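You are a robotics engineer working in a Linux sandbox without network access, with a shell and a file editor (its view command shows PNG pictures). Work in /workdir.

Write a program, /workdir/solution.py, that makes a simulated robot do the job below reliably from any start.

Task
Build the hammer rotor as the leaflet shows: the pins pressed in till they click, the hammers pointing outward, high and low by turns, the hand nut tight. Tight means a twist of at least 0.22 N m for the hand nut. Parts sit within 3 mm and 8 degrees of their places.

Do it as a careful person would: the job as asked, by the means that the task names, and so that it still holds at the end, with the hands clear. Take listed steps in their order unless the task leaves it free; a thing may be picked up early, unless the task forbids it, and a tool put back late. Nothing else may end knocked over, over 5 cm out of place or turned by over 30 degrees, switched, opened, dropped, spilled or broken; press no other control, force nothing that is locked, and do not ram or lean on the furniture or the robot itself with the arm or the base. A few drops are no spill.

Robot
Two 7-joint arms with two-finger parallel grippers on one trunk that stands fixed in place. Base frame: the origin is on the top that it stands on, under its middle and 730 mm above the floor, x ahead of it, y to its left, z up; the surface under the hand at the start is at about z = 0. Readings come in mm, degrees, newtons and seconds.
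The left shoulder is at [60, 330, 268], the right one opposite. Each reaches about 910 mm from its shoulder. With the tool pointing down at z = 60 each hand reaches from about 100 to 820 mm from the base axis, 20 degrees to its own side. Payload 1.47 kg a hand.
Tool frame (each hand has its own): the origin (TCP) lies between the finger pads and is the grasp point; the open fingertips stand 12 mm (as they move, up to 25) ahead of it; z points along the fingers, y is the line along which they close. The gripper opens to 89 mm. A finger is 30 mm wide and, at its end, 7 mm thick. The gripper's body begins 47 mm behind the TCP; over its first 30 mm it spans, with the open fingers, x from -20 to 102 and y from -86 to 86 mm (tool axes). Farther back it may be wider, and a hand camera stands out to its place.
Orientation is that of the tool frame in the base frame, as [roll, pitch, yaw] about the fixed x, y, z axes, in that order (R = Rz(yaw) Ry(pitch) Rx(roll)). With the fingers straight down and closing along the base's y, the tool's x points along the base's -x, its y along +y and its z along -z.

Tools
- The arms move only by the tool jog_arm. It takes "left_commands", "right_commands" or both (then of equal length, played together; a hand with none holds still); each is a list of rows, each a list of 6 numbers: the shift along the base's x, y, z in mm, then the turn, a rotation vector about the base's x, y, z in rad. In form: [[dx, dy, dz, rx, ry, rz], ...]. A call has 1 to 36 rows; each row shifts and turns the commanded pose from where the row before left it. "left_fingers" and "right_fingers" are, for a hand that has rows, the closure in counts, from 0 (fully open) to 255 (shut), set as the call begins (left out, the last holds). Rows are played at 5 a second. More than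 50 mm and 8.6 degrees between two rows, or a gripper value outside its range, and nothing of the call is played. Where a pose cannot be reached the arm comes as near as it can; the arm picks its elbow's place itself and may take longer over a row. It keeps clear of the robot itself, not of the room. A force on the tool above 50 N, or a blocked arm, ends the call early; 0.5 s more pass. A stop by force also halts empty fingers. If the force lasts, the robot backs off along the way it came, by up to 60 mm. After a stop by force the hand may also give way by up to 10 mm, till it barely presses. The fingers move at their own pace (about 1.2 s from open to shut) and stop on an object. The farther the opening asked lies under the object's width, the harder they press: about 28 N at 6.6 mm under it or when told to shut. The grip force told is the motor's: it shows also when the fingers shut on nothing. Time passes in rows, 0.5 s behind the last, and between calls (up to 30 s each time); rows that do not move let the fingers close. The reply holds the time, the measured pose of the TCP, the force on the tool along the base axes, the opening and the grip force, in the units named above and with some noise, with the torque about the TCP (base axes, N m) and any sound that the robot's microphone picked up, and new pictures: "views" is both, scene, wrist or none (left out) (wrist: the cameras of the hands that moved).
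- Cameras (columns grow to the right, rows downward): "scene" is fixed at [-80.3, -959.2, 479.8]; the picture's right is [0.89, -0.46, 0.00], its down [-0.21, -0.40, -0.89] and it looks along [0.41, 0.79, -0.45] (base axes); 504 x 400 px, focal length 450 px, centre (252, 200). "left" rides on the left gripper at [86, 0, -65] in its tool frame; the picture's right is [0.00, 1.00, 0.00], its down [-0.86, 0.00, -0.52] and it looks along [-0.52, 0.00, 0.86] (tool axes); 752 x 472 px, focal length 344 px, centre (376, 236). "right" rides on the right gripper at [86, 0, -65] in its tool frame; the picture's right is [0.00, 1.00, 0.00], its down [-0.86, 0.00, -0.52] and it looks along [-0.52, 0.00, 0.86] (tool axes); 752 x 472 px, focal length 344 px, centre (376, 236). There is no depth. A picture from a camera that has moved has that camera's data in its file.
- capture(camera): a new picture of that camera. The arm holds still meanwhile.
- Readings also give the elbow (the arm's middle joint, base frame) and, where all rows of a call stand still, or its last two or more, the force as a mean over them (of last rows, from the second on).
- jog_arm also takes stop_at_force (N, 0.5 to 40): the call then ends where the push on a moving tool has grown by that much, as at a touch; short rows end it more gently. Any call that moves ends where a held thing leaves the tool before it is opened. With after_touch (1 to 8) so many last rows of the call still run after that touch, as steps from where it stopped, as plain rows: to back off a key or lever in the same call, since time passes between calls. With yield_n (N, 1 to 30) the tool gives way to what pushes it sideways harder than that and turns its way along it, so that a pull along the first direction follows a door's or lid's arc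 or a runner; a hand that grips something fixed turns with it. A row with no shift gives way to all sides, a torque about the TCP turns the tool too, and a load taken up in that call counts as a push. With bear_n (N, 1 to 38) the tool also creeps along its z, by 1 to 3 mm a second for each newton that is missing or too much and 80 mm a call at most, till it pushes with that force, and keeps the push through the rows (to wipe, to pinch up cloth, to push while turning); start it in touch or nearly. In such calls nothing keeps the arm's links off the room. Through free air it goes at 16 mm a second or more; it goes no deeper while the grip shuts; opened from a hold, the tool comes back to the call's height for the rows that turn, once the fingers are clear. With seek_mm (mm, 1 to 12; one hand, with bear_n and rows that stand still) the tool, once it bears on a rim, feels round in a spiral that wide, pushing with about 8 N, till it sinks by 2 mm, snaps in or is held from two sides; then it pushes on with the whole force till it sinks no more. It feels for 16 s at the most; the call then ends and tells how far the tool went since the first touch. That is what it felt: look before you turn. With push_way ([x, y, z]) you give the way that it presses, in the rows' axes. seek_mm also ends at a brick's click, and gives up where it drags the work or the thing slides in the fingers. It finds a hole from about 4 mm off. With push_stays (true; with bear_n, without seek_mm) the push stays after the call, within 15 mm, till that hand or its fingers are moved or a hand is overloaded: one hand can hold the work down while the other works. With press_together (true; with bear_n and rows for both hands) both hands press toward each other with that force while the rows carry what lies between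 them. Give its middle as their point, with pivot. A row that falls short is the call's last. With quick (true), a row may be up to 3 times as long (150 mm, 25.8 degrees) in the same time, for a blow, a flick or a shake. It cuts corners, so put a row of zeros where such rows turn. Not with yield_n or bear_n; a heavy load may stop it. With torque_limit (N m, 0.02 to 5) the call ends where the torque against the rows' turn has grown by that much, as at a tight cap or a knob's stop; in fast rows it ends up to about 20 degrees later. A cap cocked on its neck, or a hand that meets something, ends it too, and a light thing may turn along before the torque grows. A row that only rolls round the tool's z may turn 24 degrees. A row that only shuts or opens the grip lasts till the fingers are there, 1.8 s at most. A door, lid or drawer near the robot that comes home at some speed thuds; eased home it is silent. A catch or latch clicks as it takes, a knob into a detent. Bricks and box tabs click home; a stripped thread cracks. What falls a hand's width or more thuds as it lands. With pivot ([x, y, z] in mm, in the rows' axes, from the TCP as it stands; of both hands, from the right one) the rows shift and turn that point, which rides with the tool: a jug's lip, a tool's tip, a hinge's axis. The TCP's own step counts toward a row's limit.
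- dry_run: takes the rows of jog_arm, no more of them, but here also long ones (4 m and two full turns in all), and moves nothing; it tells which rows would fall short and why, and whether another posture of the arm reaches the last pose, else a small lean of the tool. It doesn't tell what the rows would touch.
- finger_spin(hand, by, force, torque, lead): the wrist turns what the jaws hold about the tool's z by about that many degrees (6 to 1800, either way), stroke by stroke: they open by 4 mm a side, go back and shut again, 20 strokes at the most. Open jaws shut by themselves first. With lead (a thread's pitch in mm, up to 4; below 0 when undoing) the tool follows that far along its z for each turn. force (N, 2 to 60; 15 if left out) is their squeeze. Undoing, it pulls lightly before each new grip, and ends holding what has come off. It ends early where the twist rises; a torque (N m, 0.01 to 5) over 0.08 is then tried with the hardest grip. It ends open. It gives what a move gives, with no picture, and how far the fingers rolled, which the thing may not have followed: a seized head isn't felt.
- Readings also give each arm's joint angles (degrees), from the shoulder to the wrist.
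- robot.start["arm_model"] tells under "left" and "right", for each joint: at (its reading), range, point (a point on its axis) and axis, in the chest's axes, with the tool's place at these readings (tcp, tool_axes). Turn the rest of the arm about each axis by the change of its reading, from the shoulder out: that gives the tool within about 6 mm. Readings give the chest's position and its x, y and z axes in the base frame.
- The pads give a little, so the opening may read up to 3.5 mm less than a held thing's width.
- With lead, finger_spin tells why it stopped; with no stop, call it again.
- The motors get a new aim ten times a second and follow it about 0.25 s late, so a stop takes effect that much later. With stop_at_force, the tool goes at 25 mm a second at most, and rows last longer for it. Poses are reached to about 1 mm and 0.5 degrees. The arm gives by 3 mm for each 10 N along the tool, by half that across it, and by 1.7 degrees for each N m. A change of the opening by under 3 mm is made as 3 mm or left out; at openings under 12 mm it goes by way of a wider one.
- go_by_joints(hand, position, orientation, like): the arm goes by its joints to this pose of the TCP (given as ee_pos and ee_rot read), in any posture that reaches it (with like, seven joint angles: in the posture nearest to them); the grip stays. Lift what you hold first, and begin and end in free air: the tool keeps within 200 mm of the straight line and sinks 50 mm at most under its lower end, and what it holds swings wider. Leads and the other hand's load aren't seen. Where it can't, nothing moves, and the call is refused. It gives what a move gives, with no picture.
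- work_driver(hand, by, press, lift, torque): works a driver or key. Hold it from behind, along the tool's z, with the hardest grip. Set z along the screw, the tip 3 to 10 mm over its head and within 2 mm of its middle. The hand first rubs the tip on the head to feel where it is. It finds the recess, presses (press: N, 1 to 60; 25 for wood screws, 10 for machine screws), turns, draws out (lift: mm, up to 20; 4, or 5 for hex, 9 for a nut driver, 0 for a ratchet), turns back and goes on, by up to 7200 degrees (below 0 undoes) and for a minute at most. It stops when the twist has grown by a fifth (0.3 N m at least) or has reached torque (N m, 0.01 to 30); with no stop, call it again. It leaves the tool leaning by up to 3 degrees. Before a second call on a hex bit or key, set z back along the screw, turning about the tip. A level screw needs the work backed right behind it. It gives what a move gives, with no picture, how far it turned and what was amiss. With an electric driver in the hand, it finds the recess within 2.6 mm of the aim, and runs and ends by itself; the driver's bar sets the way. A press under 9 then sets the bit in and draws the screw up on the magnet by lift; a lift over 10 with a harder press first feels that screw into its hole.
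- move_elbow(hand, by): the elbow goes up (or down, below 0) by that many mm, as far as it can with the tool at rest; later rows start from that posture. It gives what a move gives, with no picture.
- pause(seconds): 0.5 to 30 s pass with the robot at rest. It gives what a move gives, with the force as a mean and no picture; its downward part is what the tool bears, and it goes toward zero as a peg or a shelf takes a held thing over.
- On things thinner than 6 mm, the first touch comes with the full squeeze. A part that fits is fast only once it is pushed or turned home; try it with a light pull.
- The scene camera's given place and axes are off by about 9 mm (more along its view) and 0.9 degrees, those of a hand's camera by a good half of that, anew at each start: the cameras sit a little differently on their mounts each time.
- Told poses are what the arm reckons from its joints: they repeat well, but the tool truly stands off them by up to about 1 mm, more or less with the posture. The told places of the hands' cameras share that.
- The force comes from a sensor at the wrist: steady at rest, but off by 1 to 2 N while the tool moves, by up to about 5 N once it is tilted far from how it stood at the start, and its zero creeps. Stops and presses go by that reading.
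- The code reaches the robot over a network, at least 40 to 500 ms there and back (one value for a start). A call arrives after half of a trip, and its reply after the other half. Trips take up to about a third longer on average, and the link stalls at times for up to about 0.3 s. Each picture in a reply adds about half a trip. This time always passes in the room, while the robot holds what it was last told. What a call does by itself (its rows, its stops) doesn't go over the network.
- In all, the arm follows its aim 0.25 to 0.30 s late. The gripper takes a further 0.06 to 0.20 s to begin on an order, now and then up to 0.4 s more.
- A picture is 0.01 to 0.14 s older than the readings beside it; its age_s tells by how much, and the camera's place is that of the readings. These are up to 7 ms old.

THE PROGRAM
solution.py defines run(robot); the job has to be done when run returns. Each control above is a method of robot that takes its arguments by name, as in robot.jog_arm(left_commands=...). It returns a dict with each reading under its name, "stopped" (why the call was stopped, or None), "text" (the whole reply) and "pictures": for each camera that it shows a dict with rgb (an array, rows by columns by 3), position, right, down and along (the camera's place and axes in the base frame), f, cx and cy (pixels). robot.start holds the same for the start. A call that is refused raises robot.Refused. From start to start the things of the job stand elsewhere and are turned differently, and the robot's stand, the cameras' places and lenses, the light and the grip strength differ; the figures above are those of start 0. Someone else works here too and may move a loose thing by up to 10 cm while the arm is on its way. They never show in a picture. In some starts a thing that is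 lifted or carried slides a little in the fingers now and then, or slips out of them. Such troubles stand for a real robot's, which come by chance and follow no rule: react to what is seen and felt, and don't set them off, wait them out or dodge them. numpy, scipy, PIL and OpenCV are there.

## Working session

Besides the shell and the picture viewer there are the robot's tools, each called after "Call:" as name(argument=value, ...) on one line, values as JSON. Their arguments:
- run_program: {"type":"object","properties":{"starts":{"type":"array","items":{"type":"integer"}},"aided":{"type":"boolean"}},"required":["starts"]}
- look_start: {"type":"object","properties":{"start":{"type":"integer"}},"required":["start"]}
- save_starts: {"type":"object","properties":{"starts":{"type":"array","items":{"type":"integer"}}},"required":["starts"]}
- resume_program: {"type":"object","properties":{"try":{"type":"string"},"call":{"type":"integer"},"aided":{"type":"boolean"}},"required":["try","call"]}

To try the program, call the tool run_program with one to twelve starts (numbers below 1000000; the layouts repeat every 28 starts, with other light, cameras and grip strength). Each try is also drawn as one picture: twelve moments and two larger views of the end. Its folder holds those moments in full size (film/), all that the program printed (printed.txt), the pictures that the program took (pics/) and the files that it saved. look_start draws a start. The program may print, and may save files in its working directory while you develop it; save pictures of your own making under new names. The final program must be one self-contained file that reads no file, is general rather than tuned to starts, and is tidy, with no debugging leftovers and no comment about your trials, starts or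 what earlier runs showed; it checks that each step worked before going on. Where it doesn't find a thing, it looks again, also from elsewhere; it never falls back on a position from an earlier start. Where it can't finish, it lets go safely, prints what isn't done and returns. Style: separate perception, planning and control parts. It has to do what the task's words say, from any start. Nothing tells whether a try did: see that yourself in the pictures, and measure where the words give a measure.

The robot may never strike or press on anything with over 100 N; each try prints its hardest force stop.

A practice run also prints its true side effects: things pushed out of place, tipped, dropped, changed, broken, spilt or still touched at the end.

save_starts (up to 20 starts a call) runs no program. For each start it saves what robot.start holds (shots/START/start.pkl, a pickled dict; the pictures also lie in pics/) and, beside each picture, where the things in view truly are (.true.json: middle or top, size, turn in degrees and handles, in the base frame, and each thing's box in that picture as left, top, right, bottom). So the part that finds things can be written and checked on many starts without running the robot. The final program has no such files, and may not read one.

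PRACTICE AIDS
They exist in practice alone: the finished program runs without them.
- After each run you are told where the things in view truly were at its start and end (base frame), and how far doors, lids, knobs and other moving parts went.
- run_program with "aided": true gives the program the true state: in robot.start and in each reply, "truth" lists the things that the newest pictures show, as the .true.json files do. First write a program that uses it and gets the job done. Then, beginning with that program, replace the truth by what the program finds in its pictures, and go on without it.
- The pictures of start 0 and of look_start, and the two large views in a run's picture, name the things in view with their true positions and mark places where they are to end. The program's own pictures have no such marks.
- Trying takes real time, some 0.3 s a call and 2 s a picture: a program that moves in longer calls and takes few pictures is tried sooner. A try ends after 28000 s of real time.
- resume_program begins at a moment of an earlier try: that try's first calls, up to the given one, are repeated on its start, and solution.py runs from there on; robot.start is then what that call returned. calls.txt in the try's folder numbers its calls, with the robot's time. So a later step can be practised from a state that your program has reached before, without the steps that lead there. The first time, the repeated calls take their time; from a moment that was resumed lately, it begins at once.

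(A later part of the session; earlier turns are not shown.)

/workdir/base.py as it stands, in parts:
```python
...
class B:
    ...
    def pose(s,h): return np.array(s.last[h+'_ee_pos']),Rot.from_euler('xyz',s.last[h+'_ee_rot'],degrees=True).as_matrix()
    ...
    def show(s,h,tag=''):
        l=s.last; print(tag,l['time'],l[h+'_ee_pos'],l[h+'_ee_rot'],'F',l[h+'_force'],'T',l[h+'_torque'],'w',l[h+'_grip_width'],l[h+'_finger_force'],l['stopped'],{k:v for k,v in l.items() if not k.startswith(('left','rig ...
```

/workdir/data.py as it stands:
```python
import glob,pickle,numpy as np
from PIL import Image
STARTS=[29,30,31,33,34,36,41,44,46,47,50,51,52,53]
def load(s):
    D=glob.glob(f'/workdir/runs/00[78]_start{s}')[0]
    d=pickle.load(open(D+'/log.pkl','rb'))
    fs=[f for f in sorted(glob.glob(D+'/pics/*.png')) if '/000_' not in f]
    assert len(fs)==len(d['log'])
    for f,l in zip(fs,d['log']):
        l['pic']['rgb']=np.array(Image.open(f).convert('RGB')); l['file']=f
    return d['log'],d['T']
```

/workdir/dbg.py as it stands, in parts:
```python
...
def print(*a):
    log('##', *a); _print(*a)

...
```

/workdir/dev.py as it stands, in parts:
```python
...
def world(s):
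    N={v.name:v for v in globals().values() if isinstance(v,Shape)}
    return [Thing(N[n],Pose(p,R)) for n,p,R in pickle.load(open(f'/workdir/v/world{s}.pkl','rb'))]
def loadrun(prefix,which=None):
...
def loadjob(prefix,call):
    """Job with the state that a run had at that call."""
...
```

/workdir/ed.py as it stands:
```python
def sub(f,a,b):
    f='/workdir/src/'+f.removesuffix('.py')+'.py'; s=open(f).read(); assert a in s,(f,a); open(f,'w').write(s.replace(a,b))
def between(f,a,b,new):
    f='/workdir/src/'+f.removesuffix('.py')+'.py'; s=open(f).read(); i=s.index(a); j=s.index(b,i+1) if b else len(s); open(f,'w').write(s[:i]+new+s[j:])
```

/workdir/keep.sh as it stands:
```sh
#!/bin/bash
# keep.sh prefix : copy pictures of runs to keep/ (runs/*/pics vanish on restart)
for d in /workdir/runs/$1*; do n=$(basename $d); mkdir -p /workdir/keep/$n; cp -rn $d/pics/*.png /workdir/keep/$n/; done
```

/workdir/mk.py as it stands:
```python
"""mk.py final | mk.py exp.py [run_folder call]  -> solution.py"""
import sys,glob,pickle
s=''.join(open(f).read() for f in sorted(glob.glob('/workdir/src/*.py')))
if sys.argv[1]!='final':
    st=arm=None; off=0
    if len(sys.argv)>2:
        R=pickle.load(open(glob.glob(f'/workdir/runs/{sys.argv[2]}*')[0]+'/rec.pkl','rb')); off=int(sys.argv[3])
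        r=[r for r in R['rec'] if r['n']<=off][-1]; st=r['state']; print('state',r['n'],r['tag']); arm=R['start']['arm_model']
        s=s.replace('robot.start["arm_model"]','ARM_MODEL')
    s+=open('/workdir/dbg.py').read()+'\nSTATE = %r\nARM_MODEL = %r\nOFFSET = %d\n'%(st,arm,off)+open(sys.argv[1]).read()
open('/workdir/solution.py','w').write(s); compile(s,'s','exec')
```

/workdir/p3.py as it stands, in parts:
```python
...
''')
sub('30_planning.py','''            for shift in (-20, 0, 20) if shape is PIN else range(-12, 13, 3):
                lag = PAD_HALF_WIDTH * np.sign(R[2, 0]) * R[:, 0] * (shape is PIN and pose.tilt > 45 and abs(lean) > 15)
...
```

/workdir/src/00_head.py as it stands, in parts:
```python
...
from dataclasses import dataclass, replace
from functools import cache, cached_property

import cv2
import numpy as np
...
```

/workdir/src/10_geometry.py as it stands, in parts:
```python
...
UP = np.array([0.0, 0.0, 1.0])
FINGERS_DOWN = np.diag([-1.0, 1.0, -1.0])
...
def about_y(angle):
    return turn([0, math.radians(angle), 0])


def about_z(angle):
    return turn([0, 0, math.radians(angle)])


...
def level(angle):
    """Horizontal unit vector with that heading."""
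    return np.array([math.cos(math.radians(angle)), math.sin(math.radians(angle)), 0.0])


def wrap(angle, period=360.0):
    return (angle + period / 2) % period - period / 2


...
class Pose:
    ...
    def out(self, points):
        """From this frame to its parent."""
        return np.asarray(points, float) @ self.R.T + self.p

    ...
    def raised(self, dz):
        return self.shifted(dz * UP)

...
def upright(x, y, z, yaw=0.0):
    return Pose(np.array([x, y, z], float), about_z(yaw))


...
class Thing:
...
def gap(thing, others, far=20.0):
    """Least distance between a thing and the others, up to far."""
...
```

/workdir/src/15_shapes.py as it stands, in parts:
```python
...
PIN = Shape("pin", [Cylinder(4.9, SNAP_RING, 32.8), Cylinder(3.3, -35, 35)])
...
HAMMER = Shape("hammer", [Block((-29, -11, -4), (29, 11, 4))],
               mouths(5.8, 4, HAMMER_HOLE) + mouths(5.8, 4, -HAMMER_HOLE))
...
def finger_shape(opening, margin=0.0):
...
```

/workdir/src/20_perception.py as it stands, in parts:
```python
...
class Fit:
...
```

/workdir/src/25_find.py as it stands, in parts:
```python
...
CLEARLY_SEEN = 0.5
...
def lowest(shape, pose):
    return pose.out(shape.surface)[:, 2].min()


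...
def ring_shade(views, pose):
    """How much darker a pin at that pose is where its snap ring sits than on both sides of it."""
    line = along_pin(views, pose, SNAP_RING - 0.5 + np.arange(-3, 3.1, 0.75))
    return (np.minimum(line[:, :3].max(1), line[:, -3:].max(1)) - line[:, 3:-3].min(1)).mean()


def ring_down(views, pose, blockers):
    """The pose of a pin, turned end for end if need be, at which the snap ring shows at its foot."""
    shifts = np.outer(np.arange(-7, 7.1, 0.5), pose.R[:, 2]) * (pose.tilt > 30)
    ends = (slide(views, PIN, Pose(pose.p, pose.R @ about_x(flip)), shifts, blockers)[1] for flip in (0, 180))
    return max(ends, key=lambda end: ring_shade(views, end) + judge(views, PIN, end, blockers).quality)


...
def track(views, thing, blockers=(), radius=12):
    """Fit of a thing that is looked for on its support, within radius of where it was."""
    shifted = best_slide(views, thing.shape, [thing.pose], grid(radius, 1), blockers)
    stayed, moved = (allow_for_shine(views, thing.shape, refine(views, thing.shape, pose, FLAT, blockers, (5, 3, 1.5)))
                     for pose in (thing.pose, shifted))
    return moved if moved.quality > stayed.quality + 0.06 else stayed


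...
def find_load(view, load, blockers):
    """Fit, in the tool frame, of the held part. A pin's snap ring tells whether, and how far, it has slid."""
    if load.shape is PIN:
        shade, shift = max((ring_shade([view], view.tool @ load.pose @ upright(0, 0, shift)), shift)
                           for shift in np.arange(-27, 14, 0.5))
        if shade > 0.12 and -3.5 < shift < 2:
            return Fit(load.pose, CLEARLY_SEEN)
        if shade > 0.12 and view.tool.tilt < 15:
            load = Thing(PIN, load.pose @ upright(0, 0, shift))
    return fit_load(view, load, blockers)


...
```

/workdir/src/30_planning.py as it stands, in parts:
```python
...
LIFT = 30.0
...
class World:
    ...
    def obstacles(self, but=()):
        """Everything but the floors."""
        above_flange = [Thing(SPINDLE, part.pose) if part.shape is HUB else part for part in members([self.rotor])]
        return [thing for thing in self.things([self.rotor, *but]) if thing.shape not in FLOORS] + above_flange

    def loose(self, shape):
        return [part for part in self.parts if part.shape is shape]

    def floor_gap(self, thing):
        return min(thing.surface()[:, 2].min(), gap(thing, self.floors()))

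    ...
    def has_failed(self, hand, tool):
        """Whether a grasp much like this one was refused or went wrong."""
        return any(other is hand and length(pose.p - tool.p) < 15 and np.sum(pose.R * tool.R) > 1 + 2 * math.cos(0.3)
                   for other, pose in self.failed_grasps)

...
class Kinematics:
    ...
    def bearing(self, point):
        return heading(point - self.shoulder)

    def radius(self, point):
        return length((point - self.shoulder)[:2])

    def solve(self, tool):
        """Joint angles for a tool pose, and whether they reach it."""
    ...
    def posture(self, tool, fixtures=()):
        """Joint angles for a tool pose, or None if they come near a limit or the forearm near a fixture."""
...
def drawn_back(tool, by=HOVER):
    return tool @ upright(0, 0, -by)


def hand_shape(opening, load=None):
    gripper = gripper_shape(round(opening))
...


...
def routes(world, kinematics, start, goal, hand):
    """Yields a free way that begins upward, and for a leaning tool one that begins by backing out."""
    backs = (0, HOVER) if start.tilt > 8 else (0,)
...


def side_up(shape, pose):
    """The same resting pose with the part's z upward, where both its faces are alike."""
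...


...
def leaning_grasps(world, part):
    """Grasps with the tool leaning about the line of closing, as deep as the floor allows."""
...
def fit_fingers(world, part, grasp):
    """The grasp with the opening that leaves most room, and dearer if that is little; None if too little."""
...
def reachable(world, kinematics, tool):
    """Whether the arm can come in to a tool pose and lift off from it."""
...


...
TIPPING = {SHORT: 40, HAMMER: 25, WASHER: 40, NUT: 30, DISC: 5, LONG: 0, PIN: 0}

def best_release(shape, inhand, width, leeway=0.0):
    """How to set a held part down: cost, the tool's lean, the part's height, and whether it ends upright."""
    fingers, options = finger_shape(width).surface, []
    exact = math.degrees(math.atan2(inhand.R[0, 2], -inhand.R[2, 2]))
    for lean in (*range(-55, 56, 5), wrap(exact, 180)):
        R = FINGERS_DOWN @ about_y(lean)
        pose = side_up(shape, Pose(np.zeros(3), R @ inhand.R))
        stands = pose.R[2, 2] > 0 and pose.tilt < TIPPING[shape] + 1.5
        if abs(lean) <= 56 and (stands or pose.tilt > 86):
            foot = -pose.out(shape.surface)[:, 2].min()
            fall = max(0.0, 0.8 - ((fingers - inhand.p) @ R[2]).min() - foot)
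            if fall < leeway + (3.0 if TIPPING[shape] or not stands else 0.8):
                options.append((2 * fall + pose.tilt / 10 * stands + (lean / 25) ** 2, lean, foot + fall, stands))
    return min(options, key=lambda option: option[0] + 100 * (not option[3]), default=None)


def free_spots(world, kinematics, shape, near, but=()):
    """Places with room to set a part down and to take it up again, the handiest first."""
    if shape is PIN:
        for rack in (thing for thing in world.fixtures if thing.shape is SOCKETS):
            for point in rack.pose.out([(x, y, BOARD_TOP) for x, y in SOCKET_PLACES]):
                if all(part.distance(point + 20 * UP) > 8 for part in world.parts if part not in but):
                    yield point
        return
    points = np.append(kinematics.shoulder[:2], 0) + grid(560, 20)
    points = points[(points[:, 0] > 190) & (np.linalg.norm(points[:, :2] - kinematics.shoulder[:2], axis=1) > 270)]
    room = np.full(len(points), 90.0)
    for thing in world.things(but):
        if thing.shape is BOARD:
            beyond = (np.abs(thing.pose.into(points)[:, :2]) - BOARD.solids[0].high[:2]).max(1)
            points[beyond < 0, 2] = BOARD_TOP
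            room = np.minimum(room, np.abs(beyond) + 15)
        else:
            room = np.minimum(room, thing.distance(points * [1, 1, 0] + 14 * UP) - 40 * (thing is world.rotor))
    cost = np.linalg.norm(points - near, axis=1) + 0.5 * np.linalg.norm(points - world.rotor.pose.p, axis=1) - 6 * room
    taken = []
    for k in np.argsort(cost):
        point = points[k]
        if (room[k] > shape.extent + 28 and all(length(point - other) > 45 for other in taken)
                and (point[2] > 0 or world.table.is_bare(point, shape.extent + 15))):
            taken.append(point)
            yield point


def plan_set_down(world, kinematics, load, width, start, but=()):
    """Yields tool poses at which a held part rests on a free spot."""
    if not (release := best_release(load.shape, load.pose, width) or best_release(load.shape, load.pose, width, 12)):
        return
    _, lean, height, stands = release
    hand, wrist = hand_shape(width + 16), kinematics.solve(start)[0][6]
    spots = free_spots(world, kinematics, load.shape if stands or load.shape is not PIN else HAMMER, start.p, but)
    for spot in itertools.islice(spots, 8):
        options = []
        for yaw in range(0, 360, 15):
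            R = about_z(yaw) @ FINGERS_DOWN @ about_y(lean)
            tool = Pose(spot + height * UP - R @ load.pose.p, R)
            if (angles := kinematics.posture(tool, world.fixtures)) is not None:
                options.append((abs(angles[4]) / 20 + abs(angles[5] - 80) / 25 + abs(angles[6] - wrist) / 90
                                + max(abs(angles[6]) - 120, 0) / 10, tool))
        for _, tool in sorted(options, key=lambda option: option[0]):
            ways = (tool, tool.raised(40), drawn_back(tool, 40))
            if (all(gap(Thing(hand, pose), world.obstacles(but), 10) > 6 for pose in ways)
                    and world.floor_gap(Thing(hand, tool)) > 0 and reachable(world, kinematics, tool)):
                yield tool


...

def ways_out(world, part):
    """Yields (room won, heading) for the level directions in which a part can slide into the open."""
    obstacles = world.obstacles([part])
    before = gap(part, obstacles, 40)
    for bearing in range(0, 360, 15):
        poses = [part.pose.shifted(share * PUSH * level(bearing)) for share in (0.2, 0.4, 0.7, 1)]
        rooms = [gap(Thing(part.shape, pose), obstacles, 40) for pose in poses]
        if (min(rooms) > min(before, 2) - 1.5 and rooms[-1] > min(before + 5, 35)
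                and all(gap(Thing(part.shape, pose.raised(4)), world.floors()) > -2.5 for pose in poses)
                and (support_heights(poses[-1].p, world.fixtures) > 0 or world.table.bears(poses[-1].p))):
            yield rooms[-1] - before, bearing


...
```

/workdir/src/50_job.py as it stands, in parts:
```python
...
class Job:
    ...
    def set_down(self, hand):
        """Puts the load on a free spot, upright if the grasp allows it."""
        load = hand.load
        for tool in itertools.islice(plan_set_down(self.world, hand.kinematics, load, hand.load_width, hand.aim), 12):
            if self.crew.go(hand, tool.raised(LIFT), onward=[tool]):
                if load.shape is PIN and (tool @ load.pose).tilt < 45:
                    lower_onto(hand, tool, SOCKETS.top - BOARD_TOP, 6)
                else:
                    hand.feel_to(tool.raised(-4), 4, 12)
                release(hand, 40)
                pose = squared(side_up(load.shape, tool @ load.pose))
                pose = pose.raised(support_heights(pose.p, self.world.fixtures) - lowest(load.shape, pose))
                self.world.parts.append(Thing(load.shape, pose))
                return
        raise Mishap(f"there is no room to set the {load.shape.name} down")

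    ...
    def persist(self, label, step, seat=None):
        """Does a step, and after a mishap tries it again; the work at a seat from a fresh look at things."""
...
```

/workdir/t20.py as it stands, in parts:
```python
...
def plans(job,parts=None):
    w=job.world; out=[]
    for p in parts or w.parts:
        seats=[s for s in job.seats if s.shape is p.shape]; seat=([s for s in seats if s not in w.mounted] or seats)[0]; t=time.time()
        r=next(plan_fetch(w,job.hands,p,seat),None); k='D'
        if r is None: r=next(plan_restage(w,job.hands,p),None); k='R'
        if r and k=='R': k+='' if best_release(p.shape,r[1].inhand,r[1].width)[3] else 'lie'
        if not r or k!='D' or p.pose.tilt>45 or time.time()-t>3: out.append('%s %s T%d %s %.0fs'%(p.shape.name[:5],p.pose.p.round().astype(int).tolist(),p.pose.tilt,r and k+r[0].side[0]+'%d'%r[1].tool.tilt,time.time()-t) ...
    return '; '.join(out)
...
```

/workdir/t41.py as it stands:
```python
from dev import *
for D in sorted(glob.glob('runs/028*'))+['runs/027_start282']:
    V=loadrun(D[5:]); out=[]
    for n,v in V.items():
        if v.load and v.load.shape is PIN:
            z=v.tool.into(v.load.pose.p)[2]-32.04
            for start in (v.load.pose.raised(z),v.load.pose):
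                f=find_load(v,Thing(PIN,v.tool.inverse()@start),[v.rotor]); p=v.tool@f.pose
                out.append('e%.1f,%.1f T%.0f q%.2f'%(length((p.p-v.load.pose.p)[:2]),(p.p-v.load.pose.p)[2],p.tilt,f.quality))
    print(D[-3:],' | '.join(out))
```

Call:
resume_program(try="026_start288", call=145, aided=true)

```text
start 288: the program ran to its end; ended at 579 s after 114 calls; force stops 0; side effects: rotor pin1 is still touched; picture: runs/030_start288/film.png
truly, at the start (base frame, mm): rotor hub middle [374.0, -124.0, 53.0], turned -58.0 degrees; short spacer middle [226.0, 125.0, 13.0], turned -92.0 degrees; mill hammer middle [280.0, -379.0, 19.0], turned 4.0 degrees; long spacer middle [500.0, 234.0, 23.0], turned 20.0 degrees; long spacer middle [517.0, 297.0, 10.0], turned -9.0 degrees; mill hammer middle [284.0, -434.0, 19.0], turned 2.0 degrees; short spacer middle [206.0, 85.0, 9.0], turned -80.0 degrees; mill hammer middle [288.0, -490.0, 19.0], turned 3.0 degrees; long spacer middle [400.0, 146.0, 23.0], turned 97.0 degrees; long spacer middle [513.0, 194.0, 23.0], turned -72.0 degrees; mill hammer middle [293.0, -546.0, 19.0], turned 6.0 degrees; short spacer middle [110.0, 20.0, 5.0], turned 132.0 degrees; rotor disc middle [390.0, -345.0, 20.0], turned -68.0 degrees; rotor washer middle [401.0, -524.0, 17.0], turned -86.0 degrees; hammer pin middle [450.0, 234.0, 43.0], turned -90.0 degrees; hammer pin middle [450.0, 178.0, 43.0], turned -90.0 degrees
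truly, at the end (base frame, mm): rotor hub middle [373.0, -123.0, 53.0], turned -58.0 degrees; short spacer middle [226.0, 125.0, 13.0], turned -92.0 degrees; mill hammer middle [280.0, -379.0, 19.0], turned 4.0 degrees; long spacer middle [500.0, 234.0, 23.0], turned 20.0 degrees; long spacer middle [517.0, 297.0, 10.0], turned -9.0 degrees; mill hammer middle [284.0, -434.0, 19.0], turned 2.0 degrees; short spacer middle [301.0, 266.0, 13.0], turned -143.0 degrees; short spacer middle [206.0, 85.0, 9.0], turned -80.0 degrees; mill hammer middle [288.0, -490.0, 19.0], turned 3.0 degrees; long spacer middle [400.0, 146.0, 23.0], turned 97.0 degrees; long spacer middle [513.0, 194.0, 23.0], turned -72.0 degrees; mill hammer middle [293.0, -546.0, 19.0], turned 6.0 degrees; short spacer middle [110.0, 20.0, 5.0], turned 132.0 degrees; rotor disc middle [390.0, -345.0, 20.0], turned -68.0 degrees; rotor washer middle [401.0, -524.0, 17.0], turned -86.0 degrees; hammer pin middle [337.0, -146.0, 42.0], turned 146.0 degrees
pin 4: there is no room to set the pin down
pin 4: there is no room to set the pin down
pin 4: there is no room to set the pin down
pin 4: there is no room to set the pin down
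pin 4: there is no room to set the pin down
pin 4: there is no room to set the pin down
pin 4: there is no room to set the pin down
pin 4: there is no room to set the pin down
Traceback (most recent call last):
  File "solution.py", line 2658, in run
    main(job)
    ~~~~^^^^^
  File "solution.py", line 2671, in main
    job.persist(seat.label, job.fill, seat)
    ~~~~~~~~~~~^^^^^^^^^^^^^^^^^^^^^^^^^^^^
  File "solution.py", line 2613, in g
    r = f(*a, **k)
  File "solution.py", line 2507, in persist
    raise Mishap(f"Gave up at: {label}")
<run_path>.Mishap: Gave up at: pin 4
```

```bash
cd /workdir; ./keep.sh 030; ./lg 030 | sed -n '/# plan/,$p' | cut -c1-300 | head -60
```

```text
  # plan pin 3 left [ 341. -132.   23.] T90 RESTAGE lean4 [-0.26 -0.   15.76] cost18.9
219 t482 {left 1 views: wrist} [332.3 -133.4 108.2] [-179.9 5.3 -163.6] F [-0.3 -0.3 0.4] T [0.04 -0.03 0.0] w 86.0 0.1 ez525  | 
  # track pin [ 0.2 -0.   0. ] [0.  0.  0.3] q0.66 n88 TRUE-est [109.1 366.2  20.1] y-90.0 T0
220 t487 {left 18 stop_at_force: 6} [339.5 -131.8 37.8] [-179.9 5.3 -163.6] F [0.0 -0.3 0.7] T [0.04 0.02 0.01] w 86.0 0.2 ez502  | 
221 t489 {left 1 f255} [339.5 -131.3 38.0] [-180.0 4.7 -163.5] F [0.0 -0.4 0.9] T [0.0 0.01 -0.02] w 70.0 27.9 ez501  | 
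222 t491 {left 4} [339.5 -131.5 68.3] [-180.0 4.7 -163.5] F [-0.1 -0.9 -0.1] T [0.13 0.0 0.0] w 70.0 27.4 ez513  | 
224 t494 {left 10} [200.3 -189.5 49.2] [-179.9 0.0 -179.9] F [0.2 -0.5 -0.1] T [0.09 0.03 0.0] w 70.0 27.5 ez504  | 
225 t498 {left 15 stop_at_force: 4} [200.4 -189.7 20.2] [-179.9 0.0 -179.9] F [0.2 -0.7 1.0] T [0.08 0.03 0.0] w 70.0 27.7 ez493 STOP | stopped in row 15 (left hand): asked force
226 t500 {left 1 f26} [200.4 -189.7 20.1] [-179.9 0.0 -179.9] F [0.0 -0.4 0.4] T [0.06 0.0 0.0] w 79.9 0.0 ez493  | 
227 t501 {left 3} [200.7 -189.2 59.8] [-179.9 0.0 -179.9] F [0.1 -0.4 0.2] T [0.07 0.02 -0.01] w 79.9 0.0 ez507  | 
== mark 227 set down wall191
229 t508 {left 25 f181} [450.3 235.2 144.9] [179.7 0.0 -8.1] F [0.0 -0.3 0.3] T [0.05 0.0 0.0] w 25.8 0.1 ez564  | 
  # plan pin 3 left [450. 234.  43.] T0 direct lean0 [ 0.    0.   32.04] cost0.0
230 t509 {left 1 views: wrist} [450.1 234.8 145.0] [179.7 -0.1 -8.2] F [-0.1 -0.4 0.3] T [0.05 -0.01 -0.01] w 25.8 0.0 ez564  | 
  # track pin [-0.3 -0.1  0. ] [0. 0. 0.] q0.90 n80 TRUE-est [ 0.2 -0.2  0. ] y-90.0 T0
231 t514 {left 18 stop_at_force: 6} [450.1 234.4 75.0] [-179.8 -0.2 -8.3] F [0.1 -0.5 0.6] T [0.08 0.02 0.0] w 25.8 0.0 ez557  | 
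232 t516 {left 1 f255} [450.3 234.3 75.1] [-179.8 -0.2 -8.3] F [-0.1 -0.5 0.4] T [0.05 0.0 -0.01] w 9.9 27.9 ez557  | 
233 t518 {left 4} [450.6 234.9 104.9] [-179.8 -0.2 -8.3] F [-0.1 -0.2 0.0] T [0.02 0.0 -0.02] w 9.9 28.2 ez562  | 
== mark 233 holding pin 3 wall207
235 t523 {left 20} [336.5 -146.7 189.4] [-180.0 0.0 -131.8] F [0.1 -0.4 -0.1] T [0.06 0.04 -0.01] w 9.9 28.5 ez532  | 
236 t524 {left 1 views: wrist} [336.5 -146.5 189.0] [179.9 0.0 -131.7] F [0.2 -0.5 -0.2] T [0.07 0.04 0.0] w 9.9 28.4 ez532  | 
  # load [0. 0. 0.] [0. 0. 0.] q0.50 n0 TRUE-est [ 0.1 -0.   0.1] y147.0 T0
  # track rotor [ 0.2 -0.   0. ] [ 0.   0.  -0.6] q0.70 n362 TRUE-est [-0.   0.4  0. ] y-58.0 T0
237 t530 {left 20 stop_at_force: 6} [336.9 -146.3 89.1] [-179.7 0.1 -132.7] F [0.1 -0.4 0.0] T [0.06 0.03 -0.02] w 9.9 27.2 ez511  | 
238 t532 {left 5 stop_at_force: 7} [337.0 -146.7 81.1] [179.8 0.0 -132.7] F [0.1 0.0 2.5] T [0.04 0.0 -0.01] w 9.9 28.1 ez508  | 
239 t534 {left 8 stop_at_force: 7} [336.5 -147.0 73.7] [179.9 0.2 -132.7] F [-1.6 2.0 7.6] T [0.19 0.08 -0.01] w 9.9 28.6 ez506  | heard: snap
  # lowered True [-0.6 -0.6 -3.4] entry 8.0 lean [0. 0. 0.]
240 t536 {left 1 f198} [336.4 -146.9 73.6] [179.9 0.2 -132.8] F [0.0 -0.5 0.6] T [0.07 0.01 -0.01] w 19.7 0.1 ez506  | 
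241 t538 {left 5} [336.8 -146.6 136.4] [179.9 0.2 -132.8] F [0.0 -0.4 0.3] T [0.05 0.0 0.0] w 19.7 0.0 ez522  | 
242 t539 {left 1 views: wrist} [336.8 -146.7 136.2] [179.9 0.2 -132.8] F [0.1 -0.3 0.3] T [0.04 0.02 0.0] w 19.7 0.1 ez522  | 
  # track rotor [-0.4 -0.   0. ] [ 0.   0.  -0.4] q0.75 n252 TRUE-est [0.4 0.5 0. ] y-58.0 T0
  # seated pin 180 [0.5 0.5 0.9] [-0.2  0.1 -0. ] q0.76 n84
== mark 242 done pin 3 wall234
244 t546 {left 25} [249.0 601.2 367.6] [-179.9 0.0 55.1] F [0.4 -0.7 0.5] T [0.09 0.08 -0.02] w 19.7 0.1 ez533  | 
246 t552 {right 22 f181} [199.4 -145.8 87.0] [-179.8 35.1 90.2] F [0.0 -0.7 -0.6] T [0.03 -0.03 0.05] w 25.8 0.0 ez564  | 
  # plan pin 4 right [ 200. -190.    5.] T90 RESTAGE lean35 [12.06  0.   23.17] cost14.6
247 t554 {right 1 views: wrist} [199.5 -145.8 87.1] [-179.9 34.9 90.1] F [0.0 -0.8 -0.5] T [0.06 -0.03 0.04] w 25.8 0.1 ez563  | 
  # track pin [ 2.  -5.1  0. ] [ 0.  -0.   0.3] q0.63 n103 TRUE-est [1.  5.  0.2] y-180.0 T90
249 t557 {right 6 f181} [201.0 -151.3 87.2] [179.9 35.2 90.0] F [0.1 -1.4 -0.8] T [0.09 -0.02 0.04] w 25.8 0.1 ez564  | 
  # plan pin 4 right [ 202. -195.    5.] T90 RESTAGE lean35 [12.06  0.   23.17] cost14.6
250 t558 {right 1 views: wrist} [201.1 -151.2 87.6] [179.8 35.1 90.0] F [0.2 -1.0 -0.5] T [0.08 0.0 0.03] w 25.8 0.2 ez565  | 
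  # track pin [-0.1  4.8  0. ] [-0.   0.  -0.2] q0.70 n103 TRUE-est [1.1 0.2 0.2] y-180.0 T90
252 t561 {right 6 f181} [201.7 -146.2 88.3] [179.9 35.0 90.2] F [0.2 -0.9 -0.5] T [0.06 -0.01 0.04] w 25.8 0.1 ez564  | 
  # plan pin 4 right [ 202. -190.    5.] T90 RESTAGE lean35 [12.06 -0.   23.17] cost14.6
253 t563 {right 1 views: wrist} [201.7 -146.1 88.2] [179.9 34.9 90.2] F [0.1 -0.8 -0.5] T [0.06 -0.02 0.04] w 25.8 0.0 ez564  | 
  # track pin [ 0.  -0.5  0. ] [-0.   0.  -0.1] q0.72 n103 TRUE-est [1.  0.7 0.2] y-180.0 T90
254 t567 {right 18 stop_at_force: 6} [202.3 -187.9 30.2] [179.9 34.9 90.1] F [0.2 -1.0 -0.6] T [0.08 0.0 0.03] w 25.8 0.1 ez560  | 
255 t569 {right 1 f255} [202.0 -188.2 30.0] [179.9 34.9 90.2] F [0.2 -0.9 -0.6] T [0.06 0.0 0.03] w 9.5 27.7 ez560  | 
256 t571 {right 4} [201.3 -187.2 60.6] [179.9 34.9 90.2] F [0.1 -0.8 -1.4] T [0.03 -0.01 0.03] w 9.5 27.5 ez564  | 
## pin 4: there is no room to set the pin down
== mark 256 recover wall262
257 t576 {right 19 stop_at_force: 15} [201.8 -187.5 149.9] [179.9 34.9 90.2] F [0.1 -1.2 -1.5] T [0.05 -0.01 0.03] w 9.5 27.6 ez560  | 
## pin 4: there is no room to set the pin down
== mark 257 recover wall268
258 t577 {right 1 stop_at_force: 15} [201.9 -187.5 149.7] [179.9 34.9 90.2] F [0.3 -1.2 -1.4] T [0.06 0.01 0.02] w 9.5 28.0 ez560  | 
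## pin 4: there is no room to set the pin down
== mark 258 recover wall270
259 t579 {right 1 stop_at_force: 15} [201.6 -187.6 150.7] [179.9 34.9 90.2] F [0.2 -1.2 -1.1] T [0.08 -0.01 0.03] w 9.5 27.4 ez560  | 
## pin 4: there is no room to set the pin down
== mark 259 recover wall272
```

```bash
cd /workdir; cat > t45.py <<'E'
from t20 import *
job=loadjob('030',256); w=job.world; h=job.hands[0]; l=h.load
print(l.pose.p,l.pose.R,h.load_width)
print(best_release(PIN,l.pose,10),best_release(PIN,l.pose,10,12),best_release(PIN,Pose(np.array([12.06,0,23.17]),l.pose.R),10))
aim=Pose(np.array([201.3,-187.2,60.6]),Rotation.from_euler('xyz',[179.9,34.9,90.2],degrees=True).as_matrix())
T=list(plan_set_down(w,h.kinematics,l,10,aim)); print(len(T))
r=best_release(PIN,l.pose,10) or best_release(PIN,l.pose,10,12)
R=FINGERS_DOWN@about_y(r[1]); tool=Pose(np.array([300,-200,r[2]])-R@l.pose.p,R)
print(w.floor_gap(Thing(hand_shape(26),tool)), w.floor_gap(Thing(hand_shape(10),tool)),lowest(finger_shape(10),tool))
E
python3 t45.py
```

```text
[12.35 -0.   22.07] [[ 0.57 -0.    0.82]
 [-0.   -1.   -0.  ]
 [ 0.82 -0.   -0.57]] 10
(4.840000000000001, 55, np.float64(35.0), True) (4.840000000000001, 55, np.float64(35.0), True) (4.840000000000001, 55, np.float64(35.0), True)
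0
10.536128168819609 10.486592022043837 10.486592022043837
```

```bash
cd /workdir; cat > /tmp/e.py <<'E'
from ed import *
between('30_planning','def best_release(','def free_spots(','''class Release(NamedTuple):
    """A way to set a held part down: the tool's lean, the part's height, and whether it ends upright."""
    cost: float
    lean: float
    height: float
    stands: bool


def releases(shape, inhand, width, leeway=0.0):
    """The best release that leaves a held part upright, and the best that does not; with leeway it may topple."""
    fingers, options = finger_shape(width).surface, {True: [], False: []}
    exact = math.degrees(math.atan2(inhand.R[0, 2], -inhand.R[2, 2]))
    for lean in (*range(-55, 56, 5), wrap(exact, 180)):
        R = FINGERS_DOWN @ about_y(lean)
        pose = side_up(shape, Pose(np.zeros(3), R @ inhand.R))
        stands = pose.R[2, 2] > 0 and pose.tilt < TIPPING[shape] + 1.5
        if abs(lean) <= 56 and (stands or pose.tilt > 86 or leeway):
            foot = -pose.out(shape.surface)[:, 2].min()
            fall = max(0.0, 0.8 - ((fingers - inhand.p) @ R[2]).min() - foot)
            if fall < leeway + (3.0 if TIPPING[shape] or not stands else 0.8):
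                cost = 2 * fall + (lean / 25) ** 2 + (pose.tilt / 10 if stands else 109 - pose.tilt / 10)
                options[stands].append(Release(cost, lean, foot + fall, stands))
    return [min(ways) for ways in options.values() if ways]


''')
between('30_planning','def plan_set_down(','def ways_out(','''def resting_places(world, kinematics, load, width, start, release, room=6, but=()):
    """Yields tool poses at which a held part rests on a free spot, with so much room round the hand."""
    hand, wrist = hand_shape(width + 16), kinematics.solve(start)[0][6]
    like = HAMMER if load.shape is PIN and not release.stands else load.shape
    for spot in itertools.islice(free_spots(world, kinematics, like, start.p, but), 8):
        options = []
        for yaw in range(0, 360, 15):
            R = about_z(yaw) @ FINGERS_DOWN @ about_y(release.lean)
            tool = Pose(spot + release.height * UP - R @ load.pose.p, R)
            if (angles := kinematics.posture(tool, world.fixtures)) is not None:
                options.append((abs(angles[4]) / 20 + abs(angles[5] - 80) / 25 + abs(angles[6] - wrist) / 90
                                + max(abs(angles[6]) - 120, 0) / 10, tool))
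        for _, tool in sorted(options, key=lambda option: option[0]):
            ways = (tool, tool.raised(40), drawn_back(tool, 40))
            if (all(gap(Thing(hand, pose), world.obstacles(but), 10) > room for pose in ways)
                    and world.floor_gap(Thing(hand, tool)) > 0 and reachable(world, kinematics, tool)):
                yield tool


def plan_set_down(world, kinematics, load, width, start):
    """Yields tool poses at which to let go of a held part; the later ones make do with little room or a small fall."""
    for leeway in (0, 12):
        for release, room in itertools.product(releases(load.shape, load.pose, width, leeway), (6, 3)):
            yield from itertools.islice(resting_places(world, kinematics, load, width, start, release, room), 10)


def plan_restage(world, hands, part):
    """Yields (hand, grasp), best first, with which the part can be set down better than it lies."""
    options = []
    for grasp in leaning_grasps(world, part):
        for release, hand in itertools.product(releases(part.shape, grasp.inhand, grasp.width)[:1], hands):
            outward = level(hand.kinematics.bearing(part.pose.p))
            wrist = hand.kinematics.radius(grasp.tool.out([0, 0, -247]))
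            strain = 6 * abs(np.cross(outward, grasp.tool.R[:, 2])[2]) + ((wrist - 450) / 150) ** 2
            if 170 < wrist < 725:
                options.append((grasp.cost + release.cost + strain, hand, grasp, release))
    for _, hand, grasp, release in sorted(options, key=lambda option: option[0]):
        if (not world.has_failed(hand, grasp.tool) and reachable(world, hand.kinematics, grasp.tool)
                and (grasp := fit_fingers(world, part, grasp))):
            load = Thing(part.shape, grasp.inhand)
            places = resting_places(world, hand.kinematics, load, grasp.width, grasp.tool, release, but=[part])
            lifted, shape = grasp.tool.raised(LIFT), hand_shape(grasp.width, load)
            if any(any(routes(world, hand.kinematics, lifted, tool.raised(LIFT), shape))
                   for tool in itertools.islice(places, 3)):
                yield hand, grasp


''')
sub('50_job','itertools.islice(plan_set_down(self.world, hand.kinematics, load, hand.load_width, hand.aim), 12)','plan_set_down(self.world, hand.kinematics, load, hand.load_width, hand.aim)')
sub('00_head','from functools import cache, cached_property\n','from functools import cache, cached_property\nfrom typing import NamedTuple\n')
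E
PYTHONPATH=. python3 /tmp/e.py; cat src/00_head.py; sed -i 's/best_release(p.shape,r\[1\].inhand,r\[1\].width)\[3\]/releases(p.shape,r[1].inhand,r[1].width)[0].stands/' t20.py; cat > t45.py <<'E'
from t20 import *
job=loadjob('030',256); w=job.world; h=job.hands[0]; l=h.load
aim=Pose(np.array([201.3,-187.2,60.6]),Rotation.from_euler('xyz',[179.9,34.9,90.2],degrees=True).as_matrix())
t=time.time(); T=list(plan_set_down(w,h.kinematics,l,10,aim)); print(len(T),time.time()-t,[(t.p.round().tolist(),round(t.tilt)) for t in T[::5]])
job=loadjob('030',245); w=job.world
p=w.loose(PIN)[0]; print(p.pose.p,p.pose.R[:,2],plans(job,[p]))
E
python3 t45.py; sed -n '/^def line(/,/^def side_up/p' src/30_planning.py
```

```text
"""Builds the hammer rotor of the leaflet with two arms.

Order of work: pins, lower spacers, hammers, upper spacers, disc, washer, hand nut.
The file has five parts: geometry, perception, planning, control and the job itself.
Lengths are in mm, forces in N and angles in degrees, rotation vectors in rad.
"""
import itertools
import math
from contextlib import suppress
from dataclasses import dataclass, replace
from functools import cache, cached_property
from typing import NamedTuple

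import cv2
import numpy as np
from scipy.spatial.transform import Rotation

60 1.9801967144012451 [([437.0, 88.0, 46.0], 55), ([425.0, 73.0, 46.0], 55), ([201.0, -48.0, 30.0], 35), ([202.0, -49.0, 30.0], 35), ([201.0, -48.0, 30.0], 35), ([199.0, -48.0, 30.0], 35), ([437.0, 88.0, 46.0], 55), ([425.0, 73.0, 46.0], 55), ([200.0, -50.0, 33.0], 30), ([200.0, -50.0, 33.0], 30), ([200.0, -50.0, 33.0], 30), ([200.0, -50.0, 33.0], 30)]
[ 200.   -189.9     4.83] [ 0.  1. -0.] pin [200, -190, 5] T90 Rr35 1s
def line(start, goal, step=40.0):
    """Poses on the straight way from start to goal, one for each row."""
    twist = twist_between(start, goal)
    count = max(1, math.ceil(length(twist[:3]) / step), math.ceil(length(twist[3:]) / 0.1))
    return [start.twisted(twist * k / count) for k in range(1, count + 1)]


def sweep(kinematics, start, goal, round_shoulder):
    """Poses from start to goal, straight or on an arc round the shoulder, rolling the way the wrist allows."""
    lean, roll = kinematics.roll_between(start, goal)
    ends = np.array([[kinematics.radius(pose.p), kinematics.bearing(pose.p), pose.p[2]] for pose in (start, goal)])
    way = length(goal.p - start.p) + round_shoulder * 0.3 * ends[:, 0].max() * math.radians(np.ptp(ends[:, 1]))
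    count = max(1, math.ceil(way / 42), math.ceil(math.hypot(roll, math.degrees(length(lean))) / 8.2))
    poses = []
    for share in np.arange(1, count + 1) / count:
        radius, bearing, z = ends[0] + share * (ends[1] - ends[0])
        place = (np.append((kinematics.shoulder + radius * level(bearing))[:2], z) if round_shoulder
                 else start.p + share * (goal.p - start.p))
        poses.append(Pose(place, turn(lean * share) @ start.R @ about_z(roll * share)))
    return poses


def drawn_back(tool, by=HOVER):
    return tool @ upright(0, 0, -by)


def hand_shape(opening, load=None):
    gripper = gripper_shape(round(opening))
    return Group("hand", [Thing(gripper, upright(0, 0, 0)), load]) if load else gripper


def overhead(hand, tool):
    """The height of the TCP at which the hand and its load pass over every loose thing, wherever it stands."""
    return SHAFT_TOP + 14 - (hand.surface @ tool.R[2]).min()


def route(world, kinematics, start, goal, hand, back=0.0):
    """A free way for a hand shape: so far back along the tool, up as far as needed, across, and down; or None."""
    things, clear = world.things(), drawn_back(start, back)
    at_start, at_clear, at_goal = (gap(Thing(hand, pose), things, 13) for pose in (start, clear, goal))
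    room = min(at_start, max(at_clear, 3), at_goal) - 1
    low = max(overhead(hand, pose) for pose in (start, goal))
    heights = [low] + [z for z in (210, 270, 330, 380) if z > low]
    for height, round_shoulder in itertools.product(heights, (False, True)):
        first, last = (pose.at_height(max(pose.p[2], height)) for pose in (clear, goal))
        across = sweep(kinematics, first, last, round_shoulder)
        poses = (line(start, clear) if back else []) + (line(clear, first) if height > clear.p[2] + 1 else [])
        poses += across + line(last, goal, 25)
        fine = (pose for a, b in zip([start] + poses, poses) for pose in line(a, b, 22))
        if (all(gap(Thing(hand, pose), things, 15) >= room for pose in fine)
                and all(kinematics.posture(pose, world.fixtures) is not None for pose in across[::-2])):
            return poses
    return None


def routes(world, kinematics, start, goal, hand):
    """Yields a free way that begins upward, and for a leaning tool one that begins by backing out."""
    backs = (0, HOVER) if start.tilt > 8 else (0,)
    return filter(None, (route(world, kinematics, start, goal, hand, back) for back in backs))


def side_up(shape, pose):
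```

```bash
cd /workdir; cat > /tmp/e.py <<'E'
from ed import *
sub('25_find','''def ring_down(''','''def ring_shift(views, pose, first, last):
    """How far along itself, between first and last, a pin lies from that pose; None if its ring does not show."""
    shade, shift = max((ring_shade(views, pose @ upright(0, 0, shift)), shift) for shift in np.arange(first, last, 0.5))
    return shift if shade > 0.12 else None


def ring_down(''')
sub('25_find','''        shade, shift = max((ring_shade([view], view.tool @ load.pose @ upright(0, 0, shift)), shift)
                           for shift in np.arange(-27, 14, 0.5))
        if shade > 0.12 and -3.5 < shift < 2:
            return Fit(load.pose, CLEARLY_SEEN)
        if shade > 0.12 and view.tool.tilt < 15:
''','''        if -3.5 < shift < 2:
            return Fit(load.pose, CLEARLY_SEEN)
        if view.tool.tilt < 15 or abs(shift) < 8:
''')
sub('25_find','''    if load.shape is PIN:
        if -3.5''','''    if load.shape is PIN and (shift := ring_shift([view], view.tool @ load.pose, -27, 14)) is not None:
        if -3.5''')
sub('25_find','''    return moved if moved.quality > stayed.quality + 0.06 else stayed
''','''    fit = moved if moved.quality > stayed.quality + 0.06 else stayed
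    if thing.shape is PIN and fit.pose.tilt > 80:
        return replace(fit, pose=fit.pose @ upright(0, 0, ring_shift(views, fit.pose, -8, 8) or 0))
    return fit
''')
E
PYTHONPATH=. python3 /tmp/e.py; cat > t46.py <<'E'
from dev import *
for n,v in loadrun('030',[219,247,250,253]).items():
    p=[p for p in v.parts if p.shape is PIN and p.pose.tilt>80][0]; f=track([v],p,[v.rotor])
    t=[t['centre'] for t in v.truth if t['name'].endswith('pin') and t.get('tilt')==90]
    print(n,p.pose.p,f.pose.p,t,'%.2f'%ring_shade([v],f.pose))
E
python3 t46.py; python3 t41.py | tail -3 | cut -c1-150; cat > p8.py <<'E'
def main(job):
    for seat in job.seats[2:8]:
        job.persist(seat.label, job.fill, seat)
E
python3 mk.py p8.py 030 242
```

```text
219 [ 340.73 -132.18   22.88] [ 340.75 -131.7    22.88] [] 0.86
247 [ 200.   -189.9     4.83] [ 202.   -190.52    4.83] [[203.0, -190.0, 5.0]] 0.29
250 [ 202.03 -195.02    4.83] [ 201.94 -190.2     4.83] [[203.0, -190.0, 5.0]] 0.29
253 [ 201.94 -190.2     4.83] [ 201.96 -190.7     4.83] [[203.0, -190.0, 5.0]] 0.29
298 e0.1,-1.3 T0 q0.63 | e0.0,0.0 T0 q0.50 | e0.1,-1.0 T0 q0.69 | e0.0,0.0 T0 q0.50 | e0.1,-1.7 T0 q0.62 | e0.0,0.0 T0 q0.50 | e0.0,-1.8 T0 q0.56 | e0
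299 e0.1,-1.8 T0 q0.56 | e0.0,0.0 T0 q0.50 | e0.0,-0.6 T0 q0.50 | e0.0,0.0 T0 q0.50 | e0.0,0.1 T0 q0.65 | e0.0,0.0 T0 q0.50 | e0.0,-0.6 T0 q0.56 | e0.
282 e0.1,-17.6 T0 q0.70 | e0.1,-18.5 T0 q0.70
state 242 done pin 3
```

Call:
resume_program(try="030_start288", call=242, aided=true)

```text
start 288: the program ran to its end; ended at 1538 s after 481 calls; force stops 0; side effects: none; picture: runs/031_start288/film.png
truly, at the start (base frame, mm): rotor hub middle [374.0, -124.0, 53.0], turned -58.0 degrees; short spacer middle [226.0, 125.0, 13.0], turned -92.0 degrees; mill hammer middle [280.0, -379.0, 19.0], turned 4.0 degrees; long spacer middle [500.0, 234.0, 23.0], turned 20.0 degrees; long spacer middle [517.0, 297.0, 10.0], turned -9.0 degrees; mill hammer middle [284.0, -434.0, 19.0], turned 2.0 degrees; short spacer middle [206.0, 85.0, 9.0], turned -80.0 degrees; mill hammer middle [288.0, -490.0, 19.0], turned 3.0 degrees; long spacer middle [400.0, 146.0, 23.0], turned 97.0 degrees; long spacer middle [513.0, 194.0, 23.0], turned -72.0 degrees; mill hammer middle [293.0, -546.0, 19.0], turned 6.0 degrees; short spacer middle [110.0, 20.0, 5.0], turned 132.0 degrees; rotor disc middle [390.0, -345.0, 20.0], turned -68.0 degrees; rotor washer middle [401.0, -524.0, 17.0], turned -86.0 degrees; hammer pin middle [450.0, 234.0, 43.0], turned -90.0 degrees; hammer pin middle [450.0, 178.0, 43.0], turned -90.0 degrees
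truly, at the end (base frame, mm): rotor hub middle [373.0, -123.0, 53.0], turned -57.0 degrees; short spacer middle [351.0, -88.0, 23.0], turned -61.0 degrees; mill hammer middle [280.0, -379.0, 19.0], turned 4.0 degrees; long spacer middle [500.0, 234.0, 23.0], turned 20.0 degrees; long spacer middle [517.0, 297.0, 10.0], turned -9.0 degrees; mill hammer middle [284.0, -434.0, 19.0], turned 2.0 degrees; short spacer middle [301.0, 266.0, 13.0], turned -143.0 degrees; short spacer middle [206.0, 85.0, 9.0], turned -80.0 degrees; mill hammer middle [288.0, -490.0, 19.0], turned 3.0 degrees; long spacer middle [408.0, -100.0, 33.0], turned 60.0 degrees; long spacer middle [338.0, -146.0, 33.0], turned 90.0 degrees; mill hammer middle [293.0, -546.0, 19.0], turned 6.0 degrees; short spacer middle [396.0, -158.0, 23.0], turned 72.0 degrees; rotor disc middle [390.0, -345.0, 20.0], turned -68.0 degrees; rotor washer middle [401.0, -524.0, 17.0], turned -86.0 degrees; hammer pin middle [396.0, -158.0, 41.0], turned -126.0 degrees
pin 4: the pin is not where it was
lower spacer 3: it does not go onto its seat
lower spacer 3: it does not go onto its seat
lower spacer 3: it does not go onto its seat
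```

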